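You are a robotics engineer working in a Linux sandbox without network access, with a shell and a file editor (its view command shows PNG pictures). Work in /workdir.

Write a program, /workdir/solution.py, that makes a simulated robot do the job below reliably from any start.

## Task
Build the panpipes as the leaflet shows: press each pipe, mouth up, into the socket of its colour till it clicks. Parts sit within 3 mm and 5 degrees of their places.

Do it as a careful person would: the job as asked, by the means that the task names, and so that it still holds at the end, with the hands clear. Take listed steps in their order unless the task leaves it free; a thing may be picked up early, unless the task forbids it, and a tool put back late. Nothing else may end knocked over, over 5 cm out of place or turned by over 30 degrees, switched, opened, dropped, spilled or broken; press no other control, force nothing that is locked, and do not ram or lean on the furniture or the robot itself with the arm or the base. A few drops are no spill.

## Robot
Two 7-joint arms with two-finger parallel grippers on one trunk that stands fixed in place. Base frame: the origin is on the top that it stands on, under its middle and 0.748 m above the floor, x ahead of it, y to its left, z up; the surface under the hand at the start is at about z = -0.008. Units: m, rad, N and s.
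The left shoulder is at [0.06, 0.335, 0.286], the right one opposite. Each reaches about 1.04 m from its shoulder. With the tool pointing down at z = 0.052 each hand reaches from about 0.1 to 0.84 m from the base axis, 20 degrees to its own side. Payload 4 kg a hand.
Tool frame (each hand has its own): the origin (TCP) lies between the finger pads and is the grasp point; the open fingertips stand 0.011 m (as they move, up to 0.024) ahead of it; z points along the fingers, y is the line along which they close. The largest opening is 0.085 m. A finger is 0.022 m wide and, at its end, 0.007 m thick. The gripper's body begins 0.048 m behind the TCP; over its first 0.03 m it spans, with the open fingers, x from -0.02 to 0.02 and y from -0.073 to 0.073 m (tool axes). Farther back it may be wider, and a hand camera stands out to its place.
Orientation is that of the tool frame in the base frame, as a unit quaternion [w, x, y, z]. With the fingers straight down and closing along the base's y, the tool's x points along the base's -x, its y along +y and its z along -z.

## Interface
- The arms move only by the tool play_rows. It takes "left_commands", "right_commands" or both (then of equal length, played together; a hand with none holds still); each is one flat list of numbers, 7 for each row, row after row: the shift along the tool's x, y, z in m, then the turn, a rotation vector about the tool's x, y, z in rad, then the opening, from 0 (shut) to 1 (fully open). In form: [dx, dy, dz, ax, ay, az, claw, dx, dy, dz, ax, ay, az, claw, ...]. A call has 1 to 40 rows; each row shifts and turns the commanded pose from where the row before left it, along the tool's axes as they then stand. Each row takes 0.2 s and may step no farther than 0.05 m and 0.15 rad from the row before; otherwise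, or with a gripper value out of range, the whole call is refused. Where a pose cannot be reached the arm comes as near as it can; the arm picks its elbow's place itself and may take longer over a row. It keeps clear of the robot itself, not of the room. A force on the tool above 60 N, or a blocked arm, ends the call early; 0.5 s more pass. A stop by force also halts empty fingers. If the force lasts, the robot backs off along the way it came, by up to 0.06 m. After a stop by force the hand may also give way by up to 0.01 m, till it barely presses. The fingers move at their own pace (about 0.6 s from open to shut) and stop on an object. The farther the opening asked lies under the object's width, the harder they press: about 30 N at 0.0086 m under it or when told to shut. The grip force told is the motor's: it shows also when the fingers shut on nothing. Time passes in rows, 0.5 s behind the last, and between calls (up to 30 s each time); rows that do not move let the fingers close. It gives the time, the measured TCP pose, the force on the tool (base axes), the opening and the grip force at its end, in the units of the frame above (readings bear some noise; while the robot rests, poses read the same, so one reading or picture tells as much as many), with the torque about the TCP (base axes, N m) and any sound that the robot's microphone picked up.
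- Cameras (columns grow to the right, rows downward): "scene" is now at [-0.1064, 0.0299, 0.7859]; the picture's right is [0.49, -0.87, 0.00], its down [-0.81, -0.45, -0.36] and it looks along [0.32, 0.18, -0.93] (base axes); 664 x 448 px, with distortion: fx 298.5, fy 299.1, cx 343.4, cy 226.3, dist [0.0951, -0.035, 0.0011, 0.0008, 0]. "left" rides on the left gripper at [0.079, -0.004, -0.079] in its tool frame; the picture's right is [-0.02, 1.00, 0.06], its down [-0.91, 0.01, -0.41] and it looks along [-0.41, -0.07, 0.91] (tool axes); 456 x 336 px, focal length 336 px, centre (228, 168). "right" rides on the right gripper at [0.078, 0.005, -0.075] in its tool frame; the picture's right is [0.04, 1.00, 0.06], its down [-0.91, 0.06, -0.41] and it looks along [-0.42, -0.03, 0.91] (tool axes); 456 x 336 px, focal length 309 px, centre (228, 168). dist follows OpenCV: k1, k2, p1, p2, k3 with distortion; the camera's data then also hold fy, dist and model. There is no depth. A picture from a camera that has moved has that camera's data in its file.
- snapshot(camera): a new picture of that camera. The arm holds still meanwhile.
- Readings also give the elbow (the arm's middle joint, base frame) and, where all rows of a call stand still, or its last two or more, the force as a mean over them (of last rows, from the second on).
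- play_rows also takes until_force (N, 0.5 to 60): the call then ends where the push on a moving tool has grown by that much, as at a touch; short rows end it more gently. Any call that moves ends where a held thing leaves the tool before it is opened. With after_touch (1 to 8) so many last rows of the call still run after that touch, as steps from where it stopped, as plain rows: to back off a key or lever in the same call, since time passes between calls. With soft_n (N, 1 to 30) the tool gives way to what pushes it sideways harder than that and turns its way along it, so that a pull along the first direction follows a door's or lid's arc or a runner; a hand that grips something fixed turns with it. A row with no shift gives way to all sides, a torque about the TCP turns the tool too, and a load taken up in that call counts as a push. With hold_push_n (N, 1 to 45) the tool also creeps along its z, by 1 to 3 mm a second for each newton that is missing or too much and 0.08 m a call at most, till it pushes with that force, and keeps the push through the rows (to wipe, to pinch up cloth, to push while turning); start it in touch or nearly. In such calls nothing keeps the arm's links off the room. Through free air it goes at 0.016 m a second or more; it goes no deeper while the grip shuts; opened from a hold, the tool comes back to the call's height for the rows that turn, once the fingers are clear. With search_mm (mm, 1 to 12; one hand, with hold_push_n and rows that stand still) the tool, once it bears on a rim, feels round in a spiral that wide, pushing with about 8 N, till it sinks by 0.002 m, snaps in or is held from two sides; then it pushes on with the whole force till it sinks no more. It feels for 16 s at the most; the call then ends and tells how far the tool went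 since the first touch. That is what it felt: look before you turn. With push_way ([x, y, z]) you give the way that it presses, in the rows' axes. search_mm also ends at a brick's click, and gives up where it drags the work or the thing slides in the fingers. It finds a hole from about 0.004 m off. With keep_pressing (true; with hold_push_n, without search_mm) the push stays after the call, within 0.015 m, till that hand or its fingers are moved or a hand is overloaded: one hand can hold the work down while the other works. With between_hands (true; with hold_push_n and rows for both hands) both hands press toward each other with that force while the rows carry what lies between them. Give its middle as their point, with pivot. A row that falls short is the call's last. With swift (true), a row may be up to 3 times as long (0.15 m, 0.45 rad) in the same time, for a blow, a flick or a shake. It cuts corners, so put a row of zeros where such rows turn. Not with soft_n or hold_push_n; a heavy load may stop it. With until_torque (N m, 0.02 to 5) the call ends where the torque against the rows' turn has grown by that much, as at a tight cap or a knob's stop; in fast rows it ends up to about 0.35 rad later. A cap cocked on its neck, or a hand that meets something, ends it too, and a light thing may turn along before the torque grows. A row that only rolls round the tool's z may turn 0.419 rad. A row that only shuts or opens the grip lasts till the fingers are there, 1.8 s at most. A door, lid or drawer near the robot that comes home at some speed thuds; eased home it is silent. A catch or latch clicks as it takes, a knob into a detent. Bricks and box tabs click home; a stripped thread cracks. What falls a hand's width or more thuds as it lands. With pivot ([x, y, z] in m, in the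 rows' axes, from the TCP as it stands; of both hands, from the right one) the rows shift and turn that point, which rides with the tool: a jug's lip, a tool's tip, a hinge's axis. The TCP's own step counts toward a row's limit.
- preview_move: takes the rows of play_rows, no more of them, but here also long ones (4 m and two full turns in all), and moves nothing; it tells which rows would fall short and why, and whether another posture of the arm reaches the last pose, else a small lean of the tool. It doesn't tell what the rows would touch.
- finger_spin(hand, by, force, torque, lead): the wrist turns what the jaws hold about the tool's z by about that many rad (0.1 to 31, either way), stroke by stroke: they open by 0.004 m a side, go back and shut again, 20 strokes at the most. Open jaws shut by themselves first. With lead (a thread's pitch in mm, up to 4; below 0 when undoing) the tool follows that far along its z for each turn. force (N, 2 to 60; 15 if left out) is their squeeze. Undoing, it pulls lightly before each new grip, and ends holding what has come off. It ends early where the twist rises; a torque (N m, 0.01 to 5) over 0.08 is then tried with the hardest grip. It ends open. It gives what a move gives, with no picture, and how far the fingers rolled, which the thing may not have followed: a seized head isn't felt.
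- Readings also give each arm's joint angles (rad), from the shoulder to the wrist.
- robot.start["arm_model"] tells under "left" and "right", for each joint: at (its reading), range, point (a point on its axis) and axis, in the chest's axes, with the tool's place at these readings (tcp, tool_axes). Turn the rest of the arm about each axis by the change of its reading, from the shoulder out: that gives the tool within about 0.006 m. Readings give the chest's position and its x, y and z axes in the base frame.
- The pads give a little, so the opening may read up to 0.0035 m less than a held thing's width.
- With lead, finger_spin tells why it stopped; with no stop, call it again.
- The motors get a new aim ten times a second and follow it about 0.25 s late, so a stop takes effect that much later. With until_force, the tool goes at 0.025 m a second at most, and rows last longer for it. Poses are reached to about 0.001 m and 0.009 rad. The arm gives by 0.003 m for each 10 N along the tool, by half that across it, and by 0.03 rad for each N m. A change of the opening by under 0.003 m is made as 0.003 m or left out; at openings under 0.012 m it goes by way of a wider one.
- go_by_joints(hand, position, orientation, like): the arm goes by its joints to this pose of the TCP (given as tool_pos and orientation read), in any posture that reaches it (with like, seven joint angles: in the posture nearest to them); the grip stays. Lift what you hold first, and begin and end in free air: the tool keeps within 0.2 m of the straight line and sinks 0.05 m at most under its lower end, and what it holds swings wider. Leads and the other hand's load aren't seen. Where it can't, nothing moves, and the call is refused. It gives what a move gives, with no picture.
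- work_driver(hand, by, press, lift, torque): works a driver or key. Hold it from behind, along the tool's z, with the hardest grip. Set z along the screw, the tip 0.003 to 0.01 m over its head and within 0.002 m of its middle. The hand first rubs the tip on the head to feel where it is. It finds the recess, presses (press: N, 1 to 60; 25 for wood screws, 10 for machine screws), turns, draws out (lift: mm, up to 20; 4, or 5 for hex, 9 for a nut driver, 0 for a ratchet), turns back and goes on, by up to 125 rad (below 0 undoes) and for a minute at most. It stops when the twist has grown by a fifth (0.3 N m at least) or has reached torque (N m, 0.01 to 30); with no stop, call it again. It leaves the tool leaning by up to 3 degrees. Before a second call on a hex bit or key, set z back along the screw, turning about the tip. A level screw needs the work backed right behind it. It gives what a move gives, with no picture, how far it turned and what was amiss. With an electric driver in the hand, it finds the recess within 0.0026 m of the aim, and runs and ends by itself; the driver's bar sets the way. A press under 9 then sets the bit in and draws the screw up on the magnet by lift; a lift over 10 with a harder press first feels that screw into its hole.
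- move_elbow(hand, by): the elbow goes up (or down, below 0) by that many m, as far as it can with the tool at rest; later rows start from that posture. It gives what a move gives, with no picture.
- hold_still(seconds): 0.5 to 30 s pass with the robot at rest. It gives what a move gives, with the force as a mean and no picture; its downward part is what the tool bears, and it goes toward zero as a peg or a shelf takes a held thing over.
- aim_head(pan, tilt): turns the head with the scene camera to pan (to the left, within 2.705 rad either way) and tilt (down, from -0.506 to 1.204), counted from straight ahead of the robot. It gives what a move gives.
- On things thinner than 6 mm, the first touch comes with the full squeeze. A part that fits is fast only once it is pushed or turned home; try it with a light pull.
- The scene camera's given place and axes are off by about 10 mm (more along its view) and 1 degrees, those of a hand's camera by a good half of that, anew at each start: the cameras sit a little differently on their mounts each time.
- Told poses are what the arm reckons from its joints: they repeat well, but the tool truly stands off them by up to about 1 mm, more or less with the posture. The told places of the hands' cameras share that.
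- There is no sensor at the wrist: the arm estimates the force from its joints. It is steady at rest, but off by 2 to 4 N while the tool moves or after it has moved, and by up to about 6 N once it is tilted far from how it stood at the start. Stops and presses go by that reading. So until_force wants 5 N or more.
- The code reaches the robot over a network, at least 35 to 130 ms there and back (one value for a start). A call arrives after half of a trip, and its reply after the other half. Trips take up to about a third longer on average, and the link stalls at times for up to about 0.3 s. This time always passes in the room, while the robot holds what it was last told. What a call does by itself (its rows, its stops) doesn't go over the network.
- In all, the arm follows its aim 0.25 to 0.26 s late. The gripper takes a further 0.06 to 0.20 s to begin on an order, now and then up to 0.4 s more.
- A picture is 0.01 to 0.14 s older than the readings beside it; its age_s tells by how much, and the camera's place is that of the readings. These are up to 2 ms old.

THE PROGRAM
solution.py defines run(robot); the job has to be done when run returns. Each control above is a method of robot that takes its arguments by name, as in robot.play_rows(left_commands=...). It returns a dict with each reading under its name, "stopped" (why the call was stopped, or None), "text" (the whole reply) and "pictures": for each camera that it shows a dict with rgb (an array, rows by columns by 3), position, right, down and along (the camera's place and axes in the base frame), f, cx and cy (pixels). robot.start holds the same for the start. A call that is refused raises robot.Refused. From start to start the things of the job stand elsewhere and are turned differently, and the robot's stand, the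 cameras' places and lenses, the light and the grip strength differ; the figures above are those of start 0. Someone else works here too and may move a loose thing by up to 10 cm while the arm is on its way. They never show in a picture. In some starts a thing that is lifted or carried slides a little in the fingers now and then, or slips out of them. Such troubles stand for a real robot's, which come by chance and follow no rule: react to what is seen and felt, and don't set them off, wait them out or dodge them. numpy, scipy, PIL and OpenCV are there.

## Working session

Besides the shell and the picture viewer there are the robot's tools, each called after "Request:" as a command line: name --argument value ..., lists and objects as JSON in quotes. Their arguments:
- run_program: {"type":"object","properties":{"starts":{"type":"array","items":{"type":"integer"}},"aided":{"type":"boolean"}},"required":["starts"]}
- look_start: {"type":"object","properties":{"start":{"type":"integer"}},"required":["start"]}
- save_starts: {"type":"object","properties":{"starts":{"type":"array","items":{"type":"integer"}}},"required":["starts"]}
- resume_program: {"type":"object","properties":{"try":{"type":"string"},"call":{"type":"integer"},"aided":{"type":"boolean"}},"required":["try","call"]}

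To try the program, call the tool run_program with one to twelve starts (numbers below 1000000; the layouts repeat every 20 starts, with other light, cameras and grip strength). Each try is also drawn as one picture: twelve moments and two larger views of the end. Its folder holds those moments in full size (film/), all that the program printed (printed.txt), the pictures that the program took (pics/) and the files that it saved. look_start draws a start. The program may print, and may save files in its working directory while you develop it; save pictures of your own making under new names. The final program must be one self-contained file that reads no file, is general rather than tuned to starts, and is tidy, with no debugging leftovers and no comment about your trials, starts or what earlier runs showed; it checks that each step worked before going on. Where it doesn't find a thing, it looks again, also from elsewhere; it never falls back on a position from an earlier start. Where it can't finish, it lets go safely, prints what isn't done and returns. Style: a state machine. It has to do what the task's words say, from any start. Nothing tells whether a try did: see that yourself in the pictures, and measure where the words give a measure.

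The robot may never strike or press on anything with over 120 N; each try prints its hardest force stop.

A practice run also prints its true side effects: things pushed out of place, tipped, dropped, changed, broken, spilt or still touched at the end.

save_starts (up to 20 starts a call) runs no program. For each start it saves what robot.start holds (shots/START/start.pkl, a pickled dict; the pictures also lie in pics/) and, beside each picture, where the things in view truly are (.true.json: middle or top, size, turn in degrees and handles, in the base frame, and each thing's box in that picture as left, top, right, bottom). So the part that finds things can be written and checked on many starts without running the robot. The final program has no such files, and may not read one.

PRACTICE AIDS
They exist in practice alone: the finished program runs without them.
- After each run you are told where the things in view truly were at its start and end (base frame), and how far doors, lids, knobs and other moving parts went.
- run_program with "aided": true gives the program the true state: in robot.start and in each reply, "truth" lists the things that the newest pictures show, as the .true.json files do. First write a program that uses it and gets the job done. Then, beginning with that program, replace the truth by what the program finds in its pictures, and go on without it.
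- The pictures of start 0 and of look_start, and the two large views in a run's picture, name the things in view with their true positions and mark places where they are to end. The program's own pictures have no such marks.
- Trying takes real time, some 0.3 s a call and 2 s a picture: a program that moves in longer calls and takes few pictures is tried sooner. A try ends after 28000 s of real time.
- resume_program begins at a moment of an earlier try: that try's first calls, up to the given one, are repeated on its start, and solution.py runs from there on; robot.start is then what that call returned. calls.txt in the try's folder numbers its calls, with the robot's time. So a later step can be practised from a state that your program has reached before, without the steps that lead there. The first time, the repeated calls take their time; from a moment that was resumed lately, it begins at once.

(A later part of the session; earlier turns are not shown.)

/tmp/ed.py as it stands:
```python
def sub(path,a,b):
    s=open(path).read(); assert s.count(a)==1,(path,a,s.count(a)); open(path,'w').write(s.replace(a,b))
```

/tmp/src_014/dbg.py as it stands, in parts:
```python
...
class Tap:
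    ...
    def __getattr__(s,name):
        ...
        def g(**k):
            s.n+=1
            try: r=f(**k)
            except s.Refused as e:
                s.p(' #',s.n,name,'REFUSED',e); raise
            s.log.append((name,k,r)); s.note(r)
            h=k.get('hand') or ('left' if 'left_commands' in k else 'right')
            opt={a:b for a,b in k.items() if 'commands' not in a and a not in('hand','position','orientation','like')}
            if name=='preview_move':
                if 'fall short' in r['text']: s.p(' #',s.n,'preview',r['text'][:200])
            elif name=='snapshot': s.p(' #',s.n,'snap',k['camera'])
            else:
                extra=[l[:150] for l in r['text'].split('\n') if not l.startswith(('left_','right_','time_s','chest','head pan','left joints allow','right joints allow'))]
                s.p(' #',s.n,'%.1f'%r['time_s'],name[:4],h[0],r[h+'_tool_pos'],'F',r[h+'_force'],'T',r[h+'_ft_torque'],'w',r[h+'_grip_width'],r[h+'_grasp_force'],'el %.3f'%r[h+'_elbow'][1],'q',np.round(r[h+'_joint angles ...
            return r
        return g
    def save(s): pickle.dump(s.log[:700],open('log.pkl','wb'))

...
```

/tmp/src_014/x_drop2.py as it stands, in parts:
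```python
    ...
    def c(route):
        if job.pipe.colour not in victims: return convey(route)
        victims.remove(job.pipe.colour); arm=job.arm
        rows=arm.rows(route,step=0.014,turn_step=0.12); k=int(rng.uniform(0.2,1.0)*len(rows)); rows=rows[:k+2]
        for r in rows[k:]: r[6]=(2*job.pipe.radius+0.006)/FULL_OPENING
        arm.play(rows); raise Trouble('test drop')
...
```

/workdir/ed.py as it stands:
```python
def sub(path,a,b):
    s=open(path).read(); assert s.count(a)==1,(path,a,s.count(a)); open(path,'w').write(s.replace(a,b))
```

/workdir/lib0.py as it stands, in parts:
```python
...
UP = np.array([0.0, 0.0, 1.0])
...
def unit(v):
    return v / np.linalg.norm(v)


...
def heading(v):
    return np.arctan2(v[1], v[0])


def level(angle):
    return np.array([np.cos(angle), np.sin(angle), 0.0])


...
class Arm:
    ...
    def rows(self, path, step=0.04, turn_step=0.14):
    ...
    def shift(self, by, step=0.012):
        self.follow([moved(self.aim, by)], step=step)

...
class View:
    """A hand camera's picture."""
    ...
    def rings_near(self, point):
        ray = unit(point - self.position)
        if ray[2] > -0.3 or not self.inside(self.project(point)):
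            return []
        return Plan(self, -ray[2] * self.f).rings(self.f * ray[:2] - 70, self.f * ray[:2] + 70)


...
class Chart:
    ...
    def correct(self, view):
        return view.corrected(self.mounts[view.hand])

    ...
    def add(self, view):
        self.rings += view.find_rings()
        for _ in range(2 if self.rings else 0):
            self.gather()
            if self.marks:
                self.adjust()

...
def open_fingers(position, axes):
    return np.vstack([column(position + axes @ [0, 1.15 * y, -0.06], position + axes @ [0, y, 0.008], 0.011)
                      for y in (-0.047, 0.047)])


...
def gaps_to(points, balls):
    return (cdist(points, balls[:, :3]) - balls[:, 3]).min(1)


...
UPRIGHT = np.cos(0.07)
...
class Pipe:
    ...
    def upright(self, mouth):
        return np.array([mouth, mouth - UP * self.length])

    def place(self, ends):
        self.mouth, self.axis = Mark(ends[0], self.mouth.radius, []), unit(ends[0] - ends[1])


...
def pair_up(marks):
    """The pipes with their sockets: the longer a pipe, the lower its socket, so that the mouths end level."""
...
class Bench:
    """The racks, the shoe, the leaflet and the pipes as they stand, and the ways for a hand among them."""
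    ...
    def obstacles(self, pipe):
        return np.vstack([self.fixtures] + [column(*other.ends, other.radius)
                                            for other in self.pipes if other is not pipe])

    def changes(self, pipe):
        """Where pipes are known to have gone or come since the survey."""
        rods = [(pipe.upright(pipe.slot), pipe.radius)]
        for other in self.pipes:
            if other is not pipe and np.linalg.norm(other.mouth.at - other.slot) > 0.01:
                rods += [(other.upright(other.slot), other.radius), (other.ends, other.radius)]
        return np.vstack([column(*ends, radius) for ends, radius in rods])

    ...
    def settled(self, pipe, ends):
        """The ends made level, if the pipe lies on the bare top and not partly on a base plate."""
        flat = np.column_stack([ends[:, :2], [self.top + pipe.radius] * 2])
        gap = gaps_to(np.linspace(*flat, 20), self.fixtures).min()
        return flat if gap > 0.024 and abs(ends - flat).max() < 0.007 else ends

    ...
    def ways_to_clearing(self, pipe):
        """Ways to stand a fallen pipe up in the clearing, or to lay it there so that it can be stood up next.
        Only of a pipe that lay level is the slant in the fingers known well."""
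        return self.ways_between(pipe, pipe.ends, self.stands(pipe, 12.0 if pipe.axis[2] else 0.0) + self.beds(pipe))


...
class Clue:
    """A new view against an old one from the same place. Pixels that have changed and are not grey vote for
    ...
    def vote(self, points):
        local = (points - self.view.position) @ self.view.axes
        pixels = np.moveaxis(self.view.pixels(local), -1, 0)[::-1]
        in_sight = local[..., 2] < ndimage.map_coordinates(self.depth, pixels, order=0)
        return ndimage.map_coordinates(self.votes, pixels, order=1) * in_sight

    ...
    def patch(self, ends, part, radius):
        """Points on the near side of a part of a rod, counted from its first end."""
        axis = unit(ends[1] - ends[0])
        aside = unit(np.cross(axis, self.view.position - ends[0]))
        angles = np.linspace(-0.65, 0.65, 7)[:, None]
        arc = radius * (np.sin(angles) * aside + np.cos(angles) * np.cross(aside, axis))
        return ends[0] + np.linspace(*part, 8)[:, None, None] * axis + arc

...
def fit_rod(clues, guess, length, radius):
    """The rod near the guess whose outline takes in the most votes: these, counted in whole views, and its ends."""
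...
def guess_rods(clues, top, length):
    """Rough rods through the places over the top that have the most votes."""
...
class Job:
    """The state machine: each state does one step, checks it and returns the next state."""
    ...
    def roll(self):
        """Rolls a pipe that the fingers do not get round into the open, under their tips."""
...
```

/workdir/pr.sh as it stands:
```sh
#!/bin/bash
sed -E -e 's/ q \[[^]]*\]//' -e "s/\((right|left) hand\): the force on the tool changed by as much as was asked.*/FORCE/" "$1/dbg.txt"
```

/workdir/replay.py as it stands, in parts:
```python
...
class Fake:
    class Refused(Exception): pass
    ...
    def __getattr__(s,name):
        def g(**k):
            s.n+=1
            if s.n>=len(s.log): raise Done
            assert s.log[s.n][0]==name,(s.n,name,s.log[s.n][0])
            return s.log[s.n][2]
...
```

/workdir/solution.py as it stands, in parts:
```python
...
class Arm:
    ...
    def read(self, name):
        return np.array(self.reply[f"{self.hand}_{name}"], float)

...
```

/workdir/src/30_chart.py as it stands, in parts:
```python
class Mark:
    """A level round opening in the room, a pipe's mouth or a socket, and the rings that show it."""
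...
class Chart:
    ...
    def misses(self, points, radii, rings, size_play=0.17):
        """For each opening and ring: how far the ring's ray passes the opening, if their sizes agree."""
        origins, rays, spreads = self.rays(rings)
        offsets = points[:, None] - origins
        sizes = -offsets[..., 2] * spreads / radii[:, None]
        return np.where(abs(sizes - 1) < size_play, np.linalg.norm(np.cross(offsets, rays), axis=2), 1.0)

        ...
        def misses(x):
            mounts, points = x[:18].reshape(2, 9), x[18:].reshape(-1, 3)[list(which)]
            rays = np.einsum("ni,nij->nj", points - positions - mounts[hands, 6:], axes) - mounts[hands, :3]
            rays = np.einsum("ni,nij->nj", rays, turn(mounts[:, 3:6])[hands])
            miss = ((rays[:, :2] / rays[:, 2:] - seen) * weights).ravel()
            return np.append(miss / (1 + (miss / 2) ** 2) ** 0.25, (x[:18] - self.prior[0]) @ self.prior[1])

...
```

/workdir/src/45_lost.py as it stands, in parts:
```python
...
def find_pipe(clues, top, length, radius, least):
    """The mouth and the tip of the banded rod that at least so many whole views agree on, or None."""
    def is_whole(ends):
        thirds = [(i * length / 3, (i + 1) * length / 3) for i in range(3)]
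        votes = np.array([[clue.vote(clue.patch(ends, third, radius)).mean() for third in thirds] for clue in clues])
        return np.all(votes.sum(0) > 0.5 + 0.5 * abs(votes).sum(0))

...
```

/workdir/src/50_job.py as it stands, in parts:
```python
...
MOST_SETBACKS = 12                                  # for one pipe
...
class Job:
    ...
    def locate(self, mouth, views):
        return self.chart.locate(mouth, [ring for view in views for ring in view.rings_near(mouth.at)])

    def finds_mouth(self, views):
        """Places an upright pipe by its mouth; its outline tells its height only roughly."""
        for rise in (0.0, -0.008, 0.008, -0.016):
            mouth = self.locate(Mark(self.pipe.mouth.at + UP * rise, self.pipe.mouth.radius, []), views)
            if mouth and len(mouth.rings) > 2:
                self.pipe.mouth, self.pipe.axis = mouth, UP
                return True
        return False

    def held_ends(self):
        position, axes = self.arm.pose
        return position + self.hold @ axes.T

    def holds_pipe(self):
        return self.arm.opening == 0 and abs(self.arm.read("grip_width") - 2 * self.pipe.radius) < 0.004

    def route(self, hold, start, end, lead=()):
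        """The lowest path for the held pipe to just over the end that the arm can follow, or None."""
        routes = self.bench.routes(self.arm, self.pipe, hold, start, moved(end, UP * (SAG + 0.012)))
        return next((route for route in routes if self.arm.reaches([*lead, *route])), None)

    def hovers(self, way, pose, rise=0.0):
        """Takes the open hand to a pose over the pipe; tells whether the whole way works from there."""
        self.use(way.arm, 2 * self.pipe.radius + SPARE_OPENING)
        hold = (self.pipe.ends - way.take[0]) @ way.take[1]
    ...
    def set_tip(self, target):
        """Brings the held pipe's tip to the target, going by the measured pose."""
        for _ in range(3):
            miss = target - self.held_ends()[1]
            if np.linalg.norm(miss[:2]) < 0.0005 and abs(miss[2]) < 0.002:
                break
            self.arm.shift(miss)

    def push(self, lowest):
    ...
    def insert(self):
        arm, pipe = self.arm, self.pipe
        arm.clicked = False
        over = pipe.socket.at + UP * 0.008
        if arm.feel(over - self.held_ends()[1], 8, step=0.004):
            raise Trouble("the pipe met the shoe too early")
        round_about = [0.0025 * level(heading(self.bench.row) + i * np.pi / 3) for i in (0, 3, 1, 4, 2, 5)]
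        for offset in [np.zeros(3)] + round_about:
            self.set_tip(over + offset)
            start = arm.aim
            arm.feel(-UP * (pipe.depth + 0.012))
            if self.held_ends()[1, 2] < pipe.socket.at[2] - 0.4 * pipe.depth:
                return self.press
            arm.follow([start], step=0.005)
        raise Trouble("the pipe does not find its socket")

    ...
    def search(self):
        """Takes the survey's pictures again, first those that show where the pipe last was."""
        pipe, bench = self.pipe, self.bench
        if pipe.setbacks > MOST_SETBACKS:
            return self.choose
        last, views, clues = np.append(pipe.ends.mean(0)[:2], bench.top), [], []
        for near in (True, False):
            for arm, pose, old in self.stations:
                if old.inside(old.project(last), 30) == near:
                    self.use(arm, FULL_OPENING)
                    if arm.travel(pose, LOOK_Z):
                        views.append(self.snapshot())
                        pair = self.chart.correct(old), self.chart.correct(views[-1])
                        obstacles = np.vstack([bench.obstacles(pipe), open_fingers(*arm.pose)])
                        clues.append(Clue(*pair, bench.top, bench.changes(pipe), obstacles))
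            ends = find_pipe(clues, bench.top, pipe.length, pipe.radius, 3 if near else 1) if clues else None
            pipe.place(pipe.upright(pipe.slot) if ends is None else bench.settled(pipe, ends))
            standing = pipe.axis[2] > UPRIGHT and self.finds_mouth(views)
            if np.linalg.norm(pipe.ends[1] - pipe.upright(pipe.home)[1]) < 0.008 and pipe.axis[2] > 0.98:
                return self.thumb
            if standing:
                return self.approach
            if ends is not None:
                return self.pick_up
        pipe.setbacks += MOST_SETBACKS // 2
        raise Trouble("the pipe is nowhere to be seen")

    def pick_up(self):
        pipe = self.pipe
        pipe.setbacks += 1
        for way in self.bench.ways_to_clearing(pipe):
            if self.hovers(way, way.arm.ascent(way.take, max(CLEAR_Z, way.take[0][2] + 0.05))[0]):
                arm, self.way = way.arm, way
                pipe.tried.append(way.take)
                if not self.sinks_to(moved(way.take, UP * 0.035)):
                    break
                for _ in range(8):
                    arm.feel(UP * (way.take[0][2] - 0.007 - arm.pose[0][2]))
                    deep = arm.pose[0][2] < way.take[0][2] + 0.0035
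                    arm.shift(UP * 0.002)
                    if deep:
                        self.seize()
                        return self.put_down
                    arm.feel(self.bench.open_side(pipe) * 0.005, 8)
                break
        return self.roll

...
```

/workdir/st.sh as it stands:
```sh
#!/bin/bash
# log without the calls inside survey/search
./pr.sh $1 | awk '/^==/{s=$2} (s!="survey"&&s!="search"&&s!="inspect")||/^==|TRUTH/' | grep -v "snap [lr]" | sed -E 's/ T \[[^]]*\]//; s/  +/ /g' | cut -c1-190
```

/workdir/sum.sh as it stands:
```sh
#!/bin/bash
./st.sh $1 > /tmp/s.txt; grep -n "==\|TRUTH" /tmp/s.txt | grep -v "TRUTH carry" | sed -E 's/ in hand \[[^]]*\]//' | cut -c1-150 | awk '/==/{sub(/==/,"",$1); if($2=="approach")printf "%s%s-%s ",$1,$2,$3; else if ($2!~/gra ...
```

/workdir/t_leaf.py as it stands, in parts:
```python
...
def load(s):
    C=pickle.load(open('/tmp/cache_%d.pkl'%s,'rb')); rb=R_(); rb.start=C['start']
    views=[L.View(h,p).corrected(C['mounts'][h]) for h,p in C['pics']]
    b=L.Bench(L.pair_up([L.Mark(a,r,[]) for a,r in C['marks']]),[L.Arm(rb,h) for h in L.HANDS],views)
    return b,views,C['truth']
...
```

```bash
cd /workdir && ./sum.sh runs/016_start26 | cut -c1-170; ./st.sh runs/016_start8 | awk '/== approach blue/{p=1} /== approach teal/{p=0} p' | cut -c1-135 | head -70
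```

```text
1:survey 3:approach-purple 14:recover 17:search  [0.276, -0.011, 0.047] tilt 0 [0.0, 0.095] mid [ 0.276 -0.011 0.048] ax [0. 0. 1.] yaw -138.0
19:approach-purple 47:approach-blue 58:recover 61:search  [0.287, -0.08, 0.008] tilt 90 [-0.003, 0.019] mid [ 0.286 -0.08 0.009] ax [ 0.29 -0.96 0. ] yaw -164.0
63:pick_up  [0.287, -0.08, 0.008] tilt 90 [-0.003, 0.019] mid [ 0.286 -0.08 0.009] ax [ 0.29 -0.96 0. ] yaw -164.0
65:roll  [0.314, -0.072, 0.008] tilt 90 [-0.004, 0.019] mid [ 0.286 -0.08 0.009] ax [ 0.29 -0.96 0. ] yaw 16.0
91:search  [0.314, -0.072, 0.008] tilt 90 [-0.004, 0.019] mid [ 0.314 -0.073 0.009] ax [ 0.28 -0.96 0. ] yaw 16.0
93:pick_up  [0.314, -0.072, 0.008] tilt 90 [-0.004, 0.019] mid [ 0.314 -0.073 0.009] ax [ 0.28 -0.96 0. ] yaw 16.0
95:roll  [0.286, -0.08, 0.008] tilt 90 [-0.003, 0.019] mid [ 0.314 -0.073 0.009] ax [ 0.28 -0.96 0. ] yaw -164.0
121:search  [0.286, -0.08, 0.008] tilt 90 [-0.003, 0.019] mid [ 0.285 -0.081 0.009] ax [ 0.29 -0.96 0. ] yaw -164.0
123:pick_up  [0.285, -0.08, 0.008] tilt 90 [-0.003, 0.019] believed [40.8 0. 16.3] mid [ 0.285 -0.081 0.009] ax [ 0.29 -0.96 0. ] yaw -164.0
134:put_down  [0.301, -0.091, 0.008] tilt 90 [-0.003, 0.019] mid [ 0.301 -0.091 0.009] ax [0.43 0.9 0. ] yaw -26.0
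142:search  [0.301, -0.091, 0.008] tilt 90 [-0.003, 0.019] mid [ 0.301 -0.092 0.009] ax [0.44 0.9 0. ] yaw -26.0
144:pick_up  [0.301, -0.091, 0.008] tilt 90 [-0.003, 0.019] believed [-5.9 0. 18.1] mid [ 0.301 -0.092 0.009] ax [0.44 0.9 0. ] yaw -26.0
155:put_down  [0.31, -0.042, 0.052] tilt 0 [0.0, 0.105] mid [ 0.309 -0.041 0.052] ax [ 0. -0. 1.] yaw -131.0
163:search 164:recover 167:search  [0.31, -0.042, 0.052] tilt 0 [0.0, 0.105] mid [ 0.309 -0.042 0.053] ax [0. 0. 1.] yaw -131.0
169:approach-blue 196:approach-teal 207:recover 210:search  [0.23, -0.151, 0.033] tilt 63 [-0.004, 0.07] mid [ 0.23 -0.151 0.032] ax [-0.28 -0.84 0.47] yaw -179.0
212:pick_up  [0.23, -0.151, 0.033] tilt 63 [-0.004, 0.07] mid [ 0.23 -0.151 0.032] ax [-0.28 -0.84 0.47] yaw -179.0
214:roll  [0.244, -0.137, 0.028] tilt 69 [-0.003, 0.06] mid [ 0.23 -0.151 0.032] ax [-0.28 -0.84 0.47] yaw 106.0
241:search  [0.244, -0.137, 0.028] tilt 69 [-0.003, 0.06] mid [ 0.244 -0.137 0.028] ax [-0.48 -0.8 0.36] yaw 106.0
243:pick_up  [0.244, -0.137, 0.028] tilt 69 [-0.003, 0.06] mid [ 0.244 -0.137 0.028] ax [-0.48 -0.8 0.36] yaw 106.0
245:roll 264:recover 267:search  [0.258, -0.145, 0.029] tilt 67 [-0.001, 0.06] mid [ 0.258 -0.145 0.03 ] ax [-0.49 -0.78 0.39] yaw -33.0
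269:pick_up  [0.258, -0.145, 0.029] tilt 67 [-0.001, 0.06] mid [ 0.258 -0.145 0.03 ] ax [-0.49 -0.78 0.39] yaw -33.0
271:roll  [0.243, -0.13, 0.013] tilt 85 [-0.002, 0.027] mid [ 0.258 -0.145 0.03 ] ax [-0.49 -0.78 0.39] yaw 137.0
298:search  [0.243, -0.13, 0.013] tilt 85 [-0.002, 0.027] mid [ 0.242 -0.131 0.013] ax [-0.67 -0.74 0.08] yaw 137.0
300:pick_up  [0.243, -0.13, 0.013] tilt 85 [-0.002, 0.027] mid [ 0.242 -0.131 0.013] ax [-0.67 -0.74 0.08] yaw 137.0
302:roll  [0.233, -0.121, 0.008] tilt 90 [-0.001, 0.018] mid [ 0.242 -0.131 0.013] ax [-0.67 -0.74 0.08] yaw -62.0
329:search  [0.233, -0.121, 0.008] tilt 90 [-0.001, 0.018] mid [ 0.233 -0.121 0.009] ax [-0.88 -0.47 0. ] yaw -62.0
331:pick_up  [0.233, -0.121, 0.008] tilt 90 [-0.002, 0.018] believed [43.3 0. 36.2] mid [ 0.233 -0.121 0.009] ax [-0.88 -0.47 0. ] yaw -62.0
342:put_down  [0.308, -0.04, 0.008] tilt 90 [-0.002, 0.018] mid [ 0.308 -0.039 0.01 ] ax [0.14 0.99 0. ] yaw 171.0
350:search  [0.308, -0.04, 0.008] tilt 90 [-0.002, 0.018] mid [ 0.308 -0.04 0.009] ax [0.15 0.99 0. ] yaw 171.0
352:pick_up  [0.308, -0.039, 0.008] tilt 90 [-0.002, 0.018] believed [-31.7 0. 49.2] mid [ 0.308 -0.04 0.009] ax [0.15 0.99 0. ] yaw 171.0
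364:put_down  [0.308, -0.042, 0.058] tilt 0 [0.0, 0.117] mid [ 0.308 -0.041 0.057] ax [0. 0. 1.] yaw -41.0
372:search  [0.308, -0.042, 0.058] tilt 0 [0.0, 0.117] mid [ 0.308 -0.042 0.059] ax [0. 0. 1.] yaw -41.0
374:approach-teal 405:approach-green 407:recover 410:search 411:recover 414:search 415:recover 418:search  [0.244, -0.207, 0.077] tilt 9 [0.011, 0.144] mid [ 0.238 -0.201
421:approach-yellow 449:approach-orange 479:approach-red 507:inspect 508:finish 
== approach blue
 # 157 222.9 play r [0.2402, 0.0094, 0.3604] F [-0.8, -0.1, -2.6] w 0.0289 0.1 el -0.163 
 # 158 226.7 go_b r [0.3799, -0.3198, 0.4501] F [-0.7, 0.0, -1.5] w 0.0289 0.1 el -0.334 
 # 161 230.4 play l [0.3083, 0.2717, 0.1475] F [2.3, -0.8, 1.7] w 0.0289 0.1 el 0.325 
== grasp blue
 # 164 231.7 play l [0.3098, 0.2722, 0.1358] F [1.8, -0.9, 0.2] w 0.0289 0.4 el 0.323 
 # 165 236.3 play l [0.31, 0.272, 0.0971] F [2.0, -0.3, 0.2] w 0.0289 0.0 el 0.315 {'until_force': 8} 
 # 166 237.5 play l [0.3099, 0.2721, 0.0971] F [2.1, -0.1, 0.4] w 0.0151 96.8 el 0.315 
== carry blue
 # 168 244.4 play l [0.2442, 0.0227, 0.2256] F [0.8, 0.6, -0.5] w 0.0151 96.5 el 0.274 
TRUTH carry blue [0.244, 0.022, 0.182] tilt 0 [0.131, 0.233] in hand [ 0.8 -0. 43.6] believed [-0.4 0. 43. ] mid [0.309 0.272 0.054] ax
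== insert blue
 # 170 246.2 play l [0.2416, 0.0219, 0.2012] F [1.8, -0.3, -0.8] w 0.0151 96.8 el 0.263 {'until_force': 8} 
 # 171 247.0 play l [0.2431, 0.022, 0.2012] F [2.4, -0.2, 0.0] w 0.0151 96.6 el 0.264 
 # 172 247.8 play l [0.2429, 0.023, 0.2025] F [1.5, -1.1, -0.8] w 0.0151 96.3 el 0.265 
 # 173 248.6 play l [0.2414, 0.0216, 0.2023] F [2.2, -0.1, -0.4] w 0.0151 96.9 el 0.264 
 # 174 250.7 play l [0.2412, 0.0216, 0.1938] F [0.6, -0.6, 0.0] w 0.0151 96.8 el 0.260 {'until_force': 6.0} ["stopped in row 7 FORCE
 # 175 251.7 play l [0.2422, 0.0219, 0.2025] F [2.3, -1.1, -1.1] w 0.0151 96.7 el 0.264 
 # 176 252.4 play l [0.2422, 0.0207, 0.202] F [2.5, 0.3, -0.5] w 0.0151 96.2 el 0.262 
 # 177 253.2 play l [0.2418, 0.0202, 0.2019] F [1.8, 1.0, -0.1] w 0.0151 97.0 el 0.261 
 # 178 254.0 play l [0.2419, 0.0196, 0.2021] F [2.0, 2.4, 0.6] w 0.0151 97.0 el 0.260 
 # 179 256.0 play l [0.2423, 0.0182, 0.1919] F [1.1, 0.5, 1.0] w 0.0151 96.6 el 0.257 {'until_force': 6.0} ["stopped in row 7 FORCE
 # 180 257.2 play l [0.2424, 0.0179, 0.2027] F [0.0, 1.0, -0.2] w 0.0151 97.0 el 0.262 
 # 181 258.0 play l [0.2425, 0.0244, 0.2018] F [0.0, -0.1, -1.1] w 0.0151 96.6 el 0.266 
 # 182 259.9 play l [0.2424, 0.0239, 0.1937] F [1.3, -0.1, -1.1] w 0.0151 96.8 el 0.262 {'until_force': 6.0} ["stopped in row 7 FORCE
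 # 183 260.9 play l [0.2425, 0.0243, 0.202] F [1.2, -0.6, -0.9] w 0.0151 96.7 el 0.266 
 # 184 261.7 play l [0.2441, 0.0213, 0.2016] F [1.9, -0.1, -0.7] w 0.0151 96.8 el 0.263 
 # 185 262.5 play l [0.2442, 0.0212, 0.2017] F [1.8, 0.0, -0.6] w 0.0151 96.1 el 0.263 
 # 186 264.3 play l [0.245, 0.0207, 0.1937] F [2.0, -0.1, 1.1] w 0.0151 96.3 el 0.259 {'until_force': 6.0} ["stopped in row 6 FORCE
 # 187 265.3 play l [0.2449, 0.0207, 0.2018] F [3.1, 0.6, 0.1] w 0.0151 96.6 el 0.263 
 # 188 266.1 play l [0.2397, 0.0242, 0.2018] F [3.5, -1.4, -0.7] w 0.0151 96.6 el 0.266 
 # 189 266.9 play l [0.2408, 0.0232, 0.2015] F [1.8, -0.2, -1.1] w 0.0151 96.9 el 0.265 
 # 190 267.6 play l [0.2407, 0.0233, 0.2017] F [2.1, -0.1, -1.1] w 0.0151 97.0 el 0.265 
 # 191 269.5 play l [0.2404, 0.0234, 0.1939] F [1.8, 0.5, 1.3] w 0.0151 96.7 el 0.262 {'until_force': 6.0} ["stopped in row 7 FORCE
 # 192 270.5 play l [0.2406, 0.0241, 0.2019] F [1.5, -0.9, -0.7] w 0.0151 97.1 el 0.266 
 # 193 271.3 play l [0.2456, 0.0231, 0.2016] F [0.9, 0.4, 1.0] w 0.0151 97.0 el 0.264 
 # 194 272.1 play l [0.2438, 0.0239, 0.2015] F [1.1, 1.0, 1.1] w 0.0151 97.1 el 0.265 
 # 195 272.9 play l [0.2453, 0.0227, 0.2015] F [1.0, 0.6, 0.7] w 0.0151 96.1 el 0.264 
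 # 196 274.8 play l [0.245, 0.0226, 0.1936] F [2.2, -0.2, 0.6] w 0.0151 96.7 el 0.261 {'until_force': 6.0} ["stopped in row 7 FORCE
 # 197 275.8 play l [0.245, 0.0232, 0.202] F [2.1, 0.2, 0.0] w 0.0151 97.2 el 0.265 
 # 198 276.6 play l [0.2403, 0.021, 0.2016] F [1.9, 1.0, 0.2] w 0.0151 97.0 el 0.264 
 # 199 278.6 play l [0.2404, 0.021, 0.1936] F [0.5, -1.3, 0.1] w 0.0151 96.4 el 0.260 {'until_force': 6.0} ["stopped in row 7 FORCE
 # 200 279.6 play l [0.2405, 0.0217, 0.2019] F [0.7, 0.9, 0.4] w 0.0151 97.2 el 0.264 
== recover blue
== put_down blue
 # 202 285.1 play l [0.3596, 0.0543, 0.1172] F [1.1, 0.2, 1.1] w 0.0151 97.0 el 0.234 
 # 203 289.5 play l [0.36, 0.0539, 0.086] F [0.2, 1.6, 0.0] w 0.0151 96.5 el 0.219 {'until_force': 6.0} ["stopped in row 19 FORCE
 # 204 290.3 play l [0.3601, 0.0539, 0.086] F [0.4, 1.5, -0.1] w 0.0151 97.0 el 0.219 
 # 205 291.5 play l [0.3601, 0.0539, 0.086] F [0.2, 1.7, -0.3] w 0.0296 0.2 el 0.219 
 # 206 293.1 play l [0.3597, 0.0539, 0.1362] F [1.1, 0.5, -0.6] w 0.0296 0.1 el 0.242 
TRUTH put_down blue [0.36, 0.056, 0.042] tilt 1 [-0.009, 0.093] in hand [-2. -0.7 94.2] mid [0.36 0.054 0.043] ax [0. 0. 1.] yaw -136.0
== search blue
TRUTH search blue [0.359, 0.057, 0.042] tilt 0 [-0.008, 0.093] in hand [ 17.9 -101.1 221.6] mid [0.359 0.058 0.043] ax [0. 0. 1.] yaw -
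== approach blue
 # 288 414.0 play r [0.2496, 0.0534, 0.3607] F [0.1, -0.5, -0.1] w 0.0289 0.1 el -0.201 
 # 289 421.2 go_b r [0.3593, 0.0579, 0.3602] F [-0.4, 0.3, -0.5] w 0.0289 0.0 el -0.194 
 # 291 423.5 play r [0.3591, 0.0573, 0.1357] F [0.2, -0.2, 0.2] w 0.0289 0.0 el -0.145 
== grasp blue
 # 294 424.8 play r [0.3587, 0.058, 0.124] F [-0.5, -0.8, -1.0] w 0.0289 0.0 el -0.141 
 # 295 429.2 play r [0.359, 0.0583, 0.086] F [-0.8, -0.9, 0.4] w 0.0289 0.0 el -0.125 {'until_force': 8} 
 # 296 430.4 play r [0.359, 0.0584, 0.0863] F [-0.9, -0.7, 0.9] w 0.0151 96.8 el -0.125 
== carry blue
 # 298 435.0 play r [0.2419, 0.0228, 0.2266] F [-0.2, 0.0, -0.4] w 0.0151 97.1 el -0.234 
TRUTH carry blue [0.242, 0.023, 0.183] tilt 0 [0.132, 0.233] in hand [ 0.1 0.1 43.6] believed [-0.3 0. 43.5] mid [0.359 0.058 0.043] ax
== insert blue
 # 300 437.1 play r [0.2417, 0.0229, 0.2019] F [0.0, -1.4, -1.3] w 0.0151 96.8 el -0.223 {'until_force': 8} 
 # 301 437.9 play r [0.2425, 0.0231, 0.2024] F [0.4, -0.9, -0.6] w 0.0151 96.5 el -0.223 
 # 302 438.7 play r [0.2418, 0.0231, 0.2021] F [0.0, -1.1, -0.8] w 0.0151 97.0 el -0.223 
 # 303 439.5 play r [0.242, 0.0221, 0.2019] F [0.2, -1.1, -1.1] w 0.0151 96.4 el -0.224 
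 # 304 443.3 play r [0.2418, 0.0225, 0.175] F [-1.4, -0.6, 1.1] w 0.0151 96.6 el -0.209 {'until_force': 6.0} ["stopped in row 16 FORCE
```

```bash
cd /workdir && grep -n "search_mm" -r src runs/*/solution.py | head -5; grep -h -A2 "search_mm" runs/00[2-9]*/dbg.txt runs/00[2-9]*/printed.txt 2>/dev/null | cut -c1-420 | head -12; python - <<'E'
import glob,re,collections
C=collections.Counter()
for f in glob.glob('runs/01[0-9]*/dbg.txt'):
    for blk in open(f).read().split('== '):
        if blk.startswith('insert'): C[blk.count("'until_force': 6")]+=1
print(sorted(C.items()))
E
```

```text
[(1, 144), (7, 1)]
```

```bash
cd /workdir && OMP_NUM_THREADS=1 python - <<'E'
import pickle,glob,numpy as np,lib0 as L
from scipy.spatial.transform import Rotation as R
np.set_printoptions(suppress=True,precision=1,linewidth=200)
def pose(r,h): return np.array(r[h+'_tool_pos']),R.from_quat(np.roll(r[h+'_orientation'],-1)).as_matrix()
log=pickle.load(open('runs/016_start8/log.pkl','rb')); prev=log[0][2]
for i,(n,k,r) in enumerate(log):
    if 'left_tool_pos' not in r: continue
    if n=='play_rows' and (169<i<190 or 299<i<305):
        h='left' if 'left_commands' in k else 'right'; rows=np.reshape(k[h+'_commands'],(-1,7)); p0,A0=pose(prev,h); p1,A1=pose(r,h)
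        print(i,len(rows),'cmd',A0@rows[:,:3].sum(0)*1e3,'got',(p1-p0)*1e3,'tilt mrad',A1[:2,2]*1e3,'tip',(p1+A1[:,2]*0.094)[:2]*1e3)
    prev=r
E
```

```text
170 6 cmd [ -1.7  -0.3 -23.8] got [ -2.6  -0.8 -24.4] tilt mrad [-4.2  1.6] tip [241.2  22.1]
171 1 cmd [1.  0.5 0.6] got [1.5 0.1 0. ] tilt mrad [-2.7  2.9] tip [242.8  22.3]
172 1 cmd [-0.7  0.3  0.6] got [-0.2  1.   1.3] tilt mrad [-2.7  2.9] tip [242.6  23.3]
173 1 cmd [-0.5 -0.7 -0.7] got [-1.5 -1.4 -0.2] tilt mrad [-4.2  1.6] tip [241.   21.8]
174 16 cmd [ -0.1   0.1 -32. ] got [-0.2  0.  -8.5] tilt mrad [-2.7  2.9] tip [240.9  21.9]
175 2 cmd [ 0.  -0.   8.5] got [1.  0.3 8.7] tilt mrad [-2.7  2.9] tip [241.9  22.2]
176 1 cmd [ 0.  -2.1 -0.7] got [ 0.  -1.2 -0.5] tilt mrad [-2.6  5.8] tip [242.   21.2]
177 1 cmd [-0.  -1.2 -0.2] got [-0.4 -0.5 -0.1] tilt mrad [-1. 10.] tip [241.7  21.1]
178 1 cmd [ 0.2 -1.1 -0.1] got [ 0.1 -0.6  0.2] tilt mrad [-3.7 12.9] tip [241.6  20.8]
179 16 cmd [ -0.1   0.4 -32. ] got [  0.4  -1.4 -10.2] tilt mrad [-2.7  2.9] tip [242.   18.5]
180 3 cmd [ 0.  -0.  10.2] got [ 0.1 -0.3 10.8] tilt mrad [-2.7  2.9] tip [242.1  18.2]
181 1 cmd [ 0.2  6.9 -0.9] got [ 0.1  6.5 -0.9] tilt mrad [-2.7  2.9] tip [242.2  24.7]
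182 16 cmd [ -0.1   0.1 -32. ] got [-0.1 -0.5 -8.1] tilt mrad [-2.7  2.9] tip [242.1  24.2]
183 2 cmd [ 0.  -0.   8.1] got [0.1 0.4 8.3] tilt mrad [-2.7  2.9] tip [242.2  24.6]
184 1 cmd [ 2.  -3.5 -0.2] got [ 1.6 -3.  -0.4] tilt mrad [-2.7  2.9] tip [243.8  21.6]
185 1 cmd [ 0.4 -0.5  0.2] got [ 0.1 -0.1  0.1] tilt mrad [-2.7  2.9] tip [243.9  21.5]
186 16 cmd [ -0.1   0.1 -32. ] got [ 0.8 -0.5 -8. ] tilt mrad [-2.7  2.9] tip [244.7  21. ]
187 2 cmd [ 0. -0.  8.] got [-0.1  0.   8.1] tilt mrad [-2.7  2.9] tip [244.6  21. ]
188 1 cmd [-4.5  3.   0. ] got [-5.2  3.5  0. ] tilt mrad [-4.2  1.6] tip [239.3  24.4]
189 1 cmd [ 0.8 -0.4 -0. ] got [ 1.1 -1.  -0.3] tilt mrad [-4.2  1.6] tip [240.4  23.3]
300 7 cmd [  0.3  -0.1 -24.3] got [ -0.2   0.1 -24.7] tilt mrad [0. 0.] tip [241.7  22.9]
301 1 cmd [0.5 0.  0.4] got [0.8 0.2 0.5] tilt mrad [1.5 1.3] tip [242.6  23.2]
302 1 cmd [-0.4 -0.3 -0.1] got [-0.7  0.  -0.3] tilt mrad [0.1 2.8] tip [241.8  23.4]
303 1 cmd [ 0.4 -0.5  0.2] got [ 0.2 -1.  -0.2] tilt mrad [0.1 2.8] tip [242.   22.4]
304 16 cmd [  0.    0.1 -32. ] got [ -0.2   0.4 -26.9] tilt mrad [0. 0.] tip [241.8  22.5]
```

```bash
cd /workdir && sed -i "s/                s.p(' #',s.n,name,'REFUSED',e); raise/                s.p(' #',s.n,name,'REFUSED',e); s.log.append(('refused',k,{})); raise/; s/s.log\[:700\]/s.log[:1500]/" src/dbg.py && python - <<'E'
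from ed import sub
sub('replay.py',"            assert s.log[s.n][0]==name,(s.n,name,s.log[s.n][0])","""            if s.log[s.n][0]=='refused': raise s.Refused()
            if name=='go_by_joints' and s.log[s.n][0]!=name: s.n-=1; raise s.Refused()
            assert s.log[s.n][0]==name,(s.n,name,s.log[s.n][0])""")
E
ls -la runs/016_start26/log.pkl; df -h . | tail -1; ./st.sh runs/016_start26 | sed -n 160,168p | cut -c1-100; export OMP_NUM_THREADS=1; python t_cases.py runs/016_start26
```

```text
-rw-r--r-- 1 agent agent 65858648 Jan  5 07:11 runs/016_start26/log.pkl
/dev/vda        252G  5.2G   76G   7% /
 # 718 1134.2 play l [0.3124, -0.0233, 0.059] F [0.3, 0.6, 1.2] w 0.0303 0.0 el 0.090 
 # 719 1135.7 play l [0.3114, -0.0229, 0.1094] F [-0.6, -0.9, 4.7] w 0.0303 0.2 el 0.118 
TRUTH put_down blue [0.31, -0.042, 0.052] tilt 0 [0.0, 0.105] in hand [31.7 2.2 51.5] mid [ 0.309 -0
== search blue
== recover blue
 # 853 1314.7 play r [0.1975, -0.2648, 0.3491] F [1.6, 0.3, -0.2] w 0.0297 0.0 el -0.403 
 # 854 1316.2 play r [0.1973, -0.2649, 0.3993] F [0.3, 0.4, -0.4] w 0.0297 0.1 el -0.404 
== search blue
TRUTH search blue [0.31, -0.042, 0.052] tilt 0 [0.0, 0.105] in hand [ 65.6 77.3 208.9] mid [ 0.309 -
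carry (purple): test drop
carry (blue): test drop
elbows 0.372 -0.399 calls 700
end 700 Done()
/workdir/runs/016_start26 5
```

```bash
cd /workdir && ls runs/016_start26/pics | sed -n '1,8p;400,404p'; cat runs/016_start26/pics/$(ls runs/016_start26/pics | grep -v true | grep json | sed -n 10p); echo; grep -n "snap [lr]" runs/016_start26/dbg.txt | awk '{n++; if($3>715&&$3<920) printf "%d:%s%s ",n,$3,substr($5,1,1)}'
```

```text
000_left.json
000_left.png
000_right.json
000_right.png
000_scene.json
000_scene.png
009_left.json
009_left.png
1900_right.png
1905_right.json
1905_right.png
1909_right.json
1909_right.png
{"position": [0.2398, 0.1864, 0.4491], "right": [-0.9352, -0.3512, 0.045], "down": [-0.3485, 0.9354, 0.0595], "along": [-0.0631, 0.04, -0.9972], "f": 326.3, "cx": 228.0, "cy": 168.0, "age_s": 0.048}
137:720l 138:726l 139:731l 140:735l 141:740l 142:745l 143:750l 144:754l 145:760r 146:764r 147:768r 148:773r 149:777r 150:782r 151:787r 152:791r 153:796r 154:801r 155:806r 156:810r 157:816l 158:820l 159:824l 160:828l 161:833l 162:837l 163:842l 164:848r 165:852r 166:859l 167:863l 168:867l 169:871l 170:876l 171:881l 172:885l 173:890l 174:895l 175:900l 176:905l 177:911r 178:915r 
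```

```bash
cd /workdir && cat > t_pics.py <<'E'
"""Builds a search from a run's pics: RUN first last pipe_index (1-based snapshot numbers)."""
import sys,glob,json,pickle,numpy as np,cv2,lib0 as L
from PIL import Image
np.set_printoptions(suppress=True,precision=3,linewidth=200)
class R_: pass
def setup(d,first,last,which,nsurvey=28):
    fs=sorted((f for f in glob.glob(d+'/pics/*.png') if '/000_' not in f),key=lambda f:int(f.split('/')[-1].split('_')[0]))
    def V(f): j=json.load(open(f[:-3]+'json')); j['rgb']=np.array(Image.open(f))[...,:3]; return L.View(f.split('_')[-1][:-4],j)
    rb=R_(); rb.start=pickle.load(open(d+'/log.pkl','rb'))[0][2]; job=L.Job(rb); old=[V(f) for f in fs[:nsurvey]]
    for v in old: job.chart.add(v)
    b=job.bench=L.Bench(L.pair_up(job.chart.marks),job.arms,[job.chart.correct(v) for v in old]); pipe=job.pipe=b.pipes[which]
    for p in b.pipes[:which]: p.place(p.upright(p.home))
    views=[V(f) for f in fs[first-1:last]]; cl=[]
    for n in views:
        o=min(old,key=lambda o:np.linalg.norm(o.position-n.position)+abs(o.axes-n.axes).max())
        arm=job.arms[n.hand=='right']; pic=rb.start['pictures'][n.hand]; A=n.axes@np.array([pic['right'],pic['down'],pic['along']])@arm.pose[1]
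        cl.append(L.Clue(job.chart.correct(o),job.chart.correct(n),b.top,b.changes(pipe),np.vstack([b.obstacles(pipe),L.open_fingers(n.position-A@arm.eye,A)])))
    return job,views,cl
if __name__=='__main__':
    job,views,cl=setup(sys.argv[1],*map(int,sys.argv[2:6])); pipe=job.pipe; l,r=pipe.length,pipe.radius
    for g in L.guess_rods(cl,job.bench.top,l):
        s,e=L.fit_rod(cl,g,l,r); v=np.array([[c.vote(c.patch(e,(i*l/3,(i+1)*l/3),r)).mean() for i in range(3)] for c in cl]); print('%.1f'%s,e.ravel(),v.sum(0),abs(v).sum(0))
    ims=[np.vstack([k.view.rgb,np.dstack([np.clip(k.votes,0,1)*255]*2+[np.clip(-k.votes,0,1)*120])*np.where(k.depth<1,0.6,1)[...,None]]) for k in cl[:20:4]]
    cv2.imwrite('/tmp/m.png',cv2.resize(np.hstack(ims).astype(np.uint8),None,fx=.7,fy=.7,interpolation=cv2.INTER_AREA)[...,::-1])
E
OMP_NUM_THREADS=1 python t_pics.py runs/016_start26 138 165 1
```

```text
4.4 [ 0.312 -0.043  0.003  0.309 -0.042  0.108] [ 4.443 11.239 12.543] [ 8.349 12.857 12.543]
4.0 [0.249 0.208 0.053 0.353 0.196 0.045] [4.299 3.264 1.172] [4.316 3.272 1.397]
1.9 [0.341 0.182 0.001 0.258 0.211 0.058] [ 0.864 -0.841  3.851] [1.355 0.849 3.851]
3.3 [0.355 0.196 0.044 0.252 0.206 0.054] [0.835 3.353 4.166] [1.139 3.357 4.175]
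4.4 [0.345 0.195 0.046 0.242 0.211 0.051] [2.785 2.971 3.719] [2.819 2.971 3.962]
```

View /tmp/m.png

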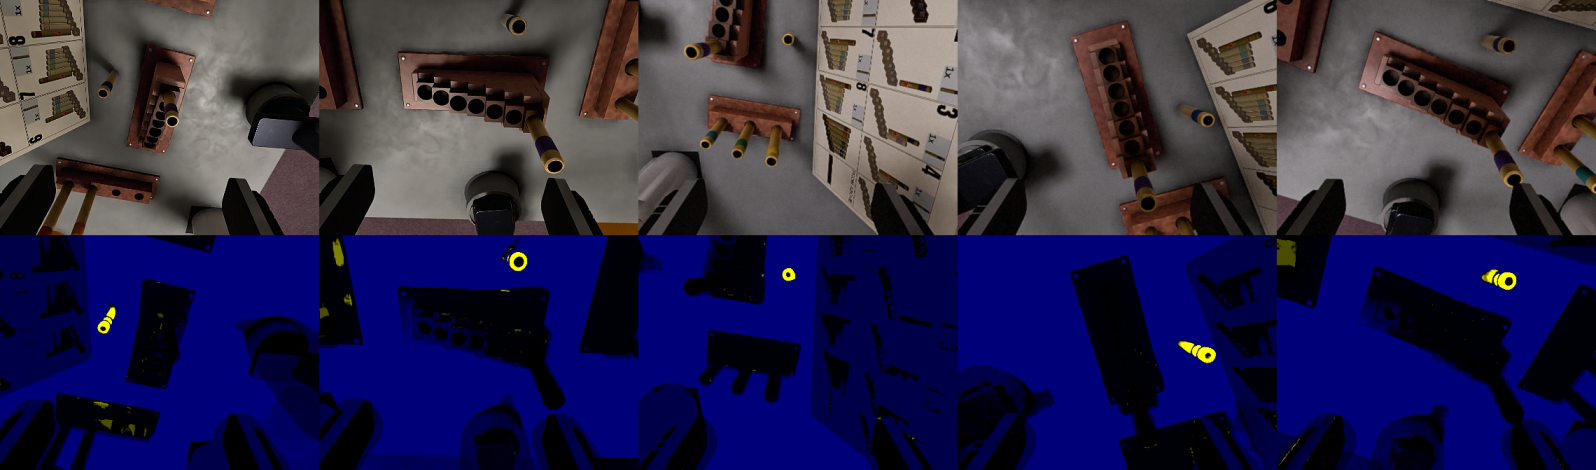

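```bash
cd /workdir && python - <<'E'
from ed import sub
import re
sub('src/45_lost.py','0.5 + 0.5 * abs(votes)','0.5 + 0.25 * abs(votes)')
p='src/50_job.py'
s=open(p).read()
a=s.index('    def finds_mouth'); b=s.index('    def held_ends')
s=s[:a]+'''    def finds_mouth(self, views):
        """Places a standing pipe by its mouth: its outline tells its height only roughly, and in a rack it may lean."""
        pipe = self.pipe
        rings = [ring for view in views for ring in view.rings_near(pipe.mouth.at)]
        spots = pipe.mouth.at + 0.003 * np.mgrid[-8:9, -8:9, -6:4].reshape(3, -1).T
        spots = spots[gaps_to(spots, self.bench.obstacles(pipe)) > 0.004]
        mouth = self.chart.seek(spots, pipe.mouth.radius, rings)
        if mouth:
            in_rack = np.all(abs(mouth.at - pipe.slot) < [0.028, 0.028, 0.005])
            pivot = np.append(pipe.slot[:2], self.bench.rack_top - 0.018)
            pipe.mouth, pipe.axis = mouth, unit(mouth.at - pivot) if in_rack else UP
        return bool(mouth)

    def finds_pipe(self, clues, views, least):
        """Places the pipe where the pictures have changed, else where it was left standing or in its rack."""
        pipe = self.pipe
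        ends = find_pipe(clues, self.bench.top, pipe.length, pipe.radius, least)
        for guess in [pipe.ends, pipe.upright(pipe.slot)] if ends is None else [self.bench.settled(pipe, ends)]:
            pipe.place(guess)
            if pipe.axis[2] > 0.99 and self.finds_mouth(views):
                return True
        return ends is not None

'''+s[b:]
a=s.index('            ends = find_pipe(clues, bench.top'); b=s.index('        pipe.setbacks += MOST_SETBACKS // 2')
s=s[:a]+'''            if clues and self.finds_pipe(clues, views, least=3 if near else 1):
                if np.linalg.norm(pipe.ends[1] - pipe.upright(pipe.home)[1]) < 0.008 and pipe.axis[2] > 0.98:
                    return self.thumb
                return self.approach if pipe.mouth.rings and pipe.axis[2] > UPRIGHT else self.pick_up
'''+s[b:]
open(p,'w').write(s)
sub(p,'MOST_SETBACKS // 2','MOST_SETBACKS // 4')
sub(p,'''        for _ in range(3):
            miss = target - self.held_ends()[1]
            if np.linalg.norm(miss[:2]) < 0.0005 and abs(miss[2]) < 0.002:
                break
            self.arm.shift(miss)
''','''        for _ in range(8):
            miss = target - self.held_ends()[1]
            if np.linalg.norm(miss[:2]) < 0.0005 and abs(miss[2]) < 0.002:
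                break
            self.arm.shift(0.8 * miss)
''')
sub(p,'''        round_about = [0.0025 * level(heading(self.bench.row) + i * np.pi / 3) for i in (0, 3, 1, 4, 2, 5)]
        for offset in [np.zeros(3)] + round_about:
            self.set_tip(over + offset)
''','''        for peck in range(16):
            self.set_tip(over + 0.001 * np.sqrt(peck) * level(2.4 * peck))      # a widening spiral
''')
open('src/30_chart.py','a').write('''
    def seek(self, spots, radius, rings):
        """The mark at the spot that most of the rings agree on, or None if they are under three."""
        votes = np.maximum(0, 1 - self.misses(spots, np.full(len(spots), radius), rings) / 0.005).sum(1)
        mark = self.locate(Mark(spots[votes.argmax()], radius, []), rings) if votes.any() else None
        return mark if mark and len(mark.rings) > 2 else None
''')
E
./build.sh dbg src/x_drop2.py; awk 'length>120{print FILENAME": "FNR}' src/[0-6]*.py
awk '/^== /{s=$0} /snap [lr]/{n++; if(s!=o){printf "%d %s; ",n,s; o=s}}' runs/016_start26/dbg.txt | tr ';' '\n' | grep green; grep -c "snap [lr]" runs/016_start26/dbg.txt
```

```text
1440 solution.py
 338 == approach green
 339 == search green
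403
```

```bash
cd /workdir && OMP_NUM_THREADS=1 python - <<'E'
import numpy as np,time,lib0 as L,t_pics
for a,b,w in ((138,156,1),(339,350,3)):
    job,views,cl=t_pics.setup('runs/016_start26',a,b,w); p=job.pipe; t0=time.time()
    print(job.finds_pipe(cl,views,3),p.ends.mean(0),p.axis,np.degrees(np.arccos(p.axis[2])),len(p.mouth.rings),time.time()-t0)
    if p.axis[2]<L.UPRIGHT:
        for way in job.bench.ways_to_clearing(p)[:4]: print(round(way.cost,1),way.arm.hand,way.take[0],way.take[1][:,2],way.put[0],way.put[1][:,2])
E
./sum.sh runs/016_start0 | grep -B2 -A2 "pick_up [0-9]*:recover" | cut -c1-170; ./sum.sh runs/016_start11 | grep -B2 -A2 "pick_up [0-9]*:recover" | cut -c1-170
```

```text
True [ 0.309 -0.042  0.053] [0. 0. 1.] 0.0 17 3.553724527359009
True [ 0.244 -0.207  0.078] [ 0.12  -0.117  0.986] 9.65546177351813 6 2.107025146484375
13.1 left [ 0.238 -0.201  0.088] [ 0.461 -0.448 -0.766] [ 0.31  -0.031  0.075] [-0.132 -0.751 -0.647]
13.3 left [ 0.242 -0.206  0.108] [ 0.245 -0.239 -0.94 ] [ 0.311 -0.035  0.095] [-0.247 -0.428 -0.869]
13.4 left [ 0.242 -0.206  0.108] [ 0.245 -0.239 -0.94 ] [ 0.309 -0.035  0.095] [-0.086 -0.487 -0.869]
13.6 right [ 0.25  -0.213  0.143] [ 0.  0. -1.] [ 0.309 -0.039  0.132] [-0.084 -0.145 -0.986]
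181:put_down  [0.268, -0.002, 0.002] tilt 90 [-0.011, 0.015] mid [ 0.263 -0.002 0.008] ax [-0.2 0.98 -0. ] yaw -168.0
189:search  [0.268, -0.002, 0.002] tilt 90 [-0.011, 0.015] mid [ 0.268 -0.004 0.002] ax [ 0.21 -0.98 0. ] yaw -168.0
191:pick_up 201:recover 204:search  [0.25, 0.085, 0.002] tilt 90 [-0.009, 0.013] mid [0.251 0.085 0.002] ax [ 0.21 -0.98 0. ] yaw -168.0
206:pick_up  [0.25, 0.085, 0.002] tilt 90 [-0.009, 0.012] believed [ 3.2 0. 19.8] mid [0.251 0.085 0.002] ax [ 0.21 -0.98 0. ] yaw -168.0
215:put_down  [0.264, -0.008, 0.062] tilt 0 [-0.008, 0.131] mid [ 0.264 -0.008 0.062] ax [0. 0. 1.] yaw -180.0
114:search  [0.346, 0.113, 0.051] tilt 0 [-0.005, 0.108] mid [0.345 0.113 0.052] ax [0. 0. 1.] yaw 102.0
116:approach-teal 141:approach-green 152:recover 155:search  [0.312, 0.245, 0.065] tilt 0 [0.002, 0.128] mid [0.264 0.255 0.047] ax [ 0.99 -0.09 0.07] yaw -92.0
157:pick_up 184:recover 187:search  [0.314, 0.165, 0.003] tilt 90 [-0.006, 0.013] mid [0.313 0.167 0.004] ax [ 0.03 -1. -0.03] yaw -179.0
189:pick_up  [0.314, 0.165, 0.003] tilt 90 [-0.007, 0.013] believed [-0.2 0. 16. ] mid [0.313 0.167 0.004] ax [ 0.03 -1. -0.03] yaw -179.0
200:put_down  [0.345, 0.111, 0.003] tilt 90 [-0.007, 0.013] mid [0.345 0.113 0.005] ax [-0.23 -0.97 -0.01] yaw 167.0
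```

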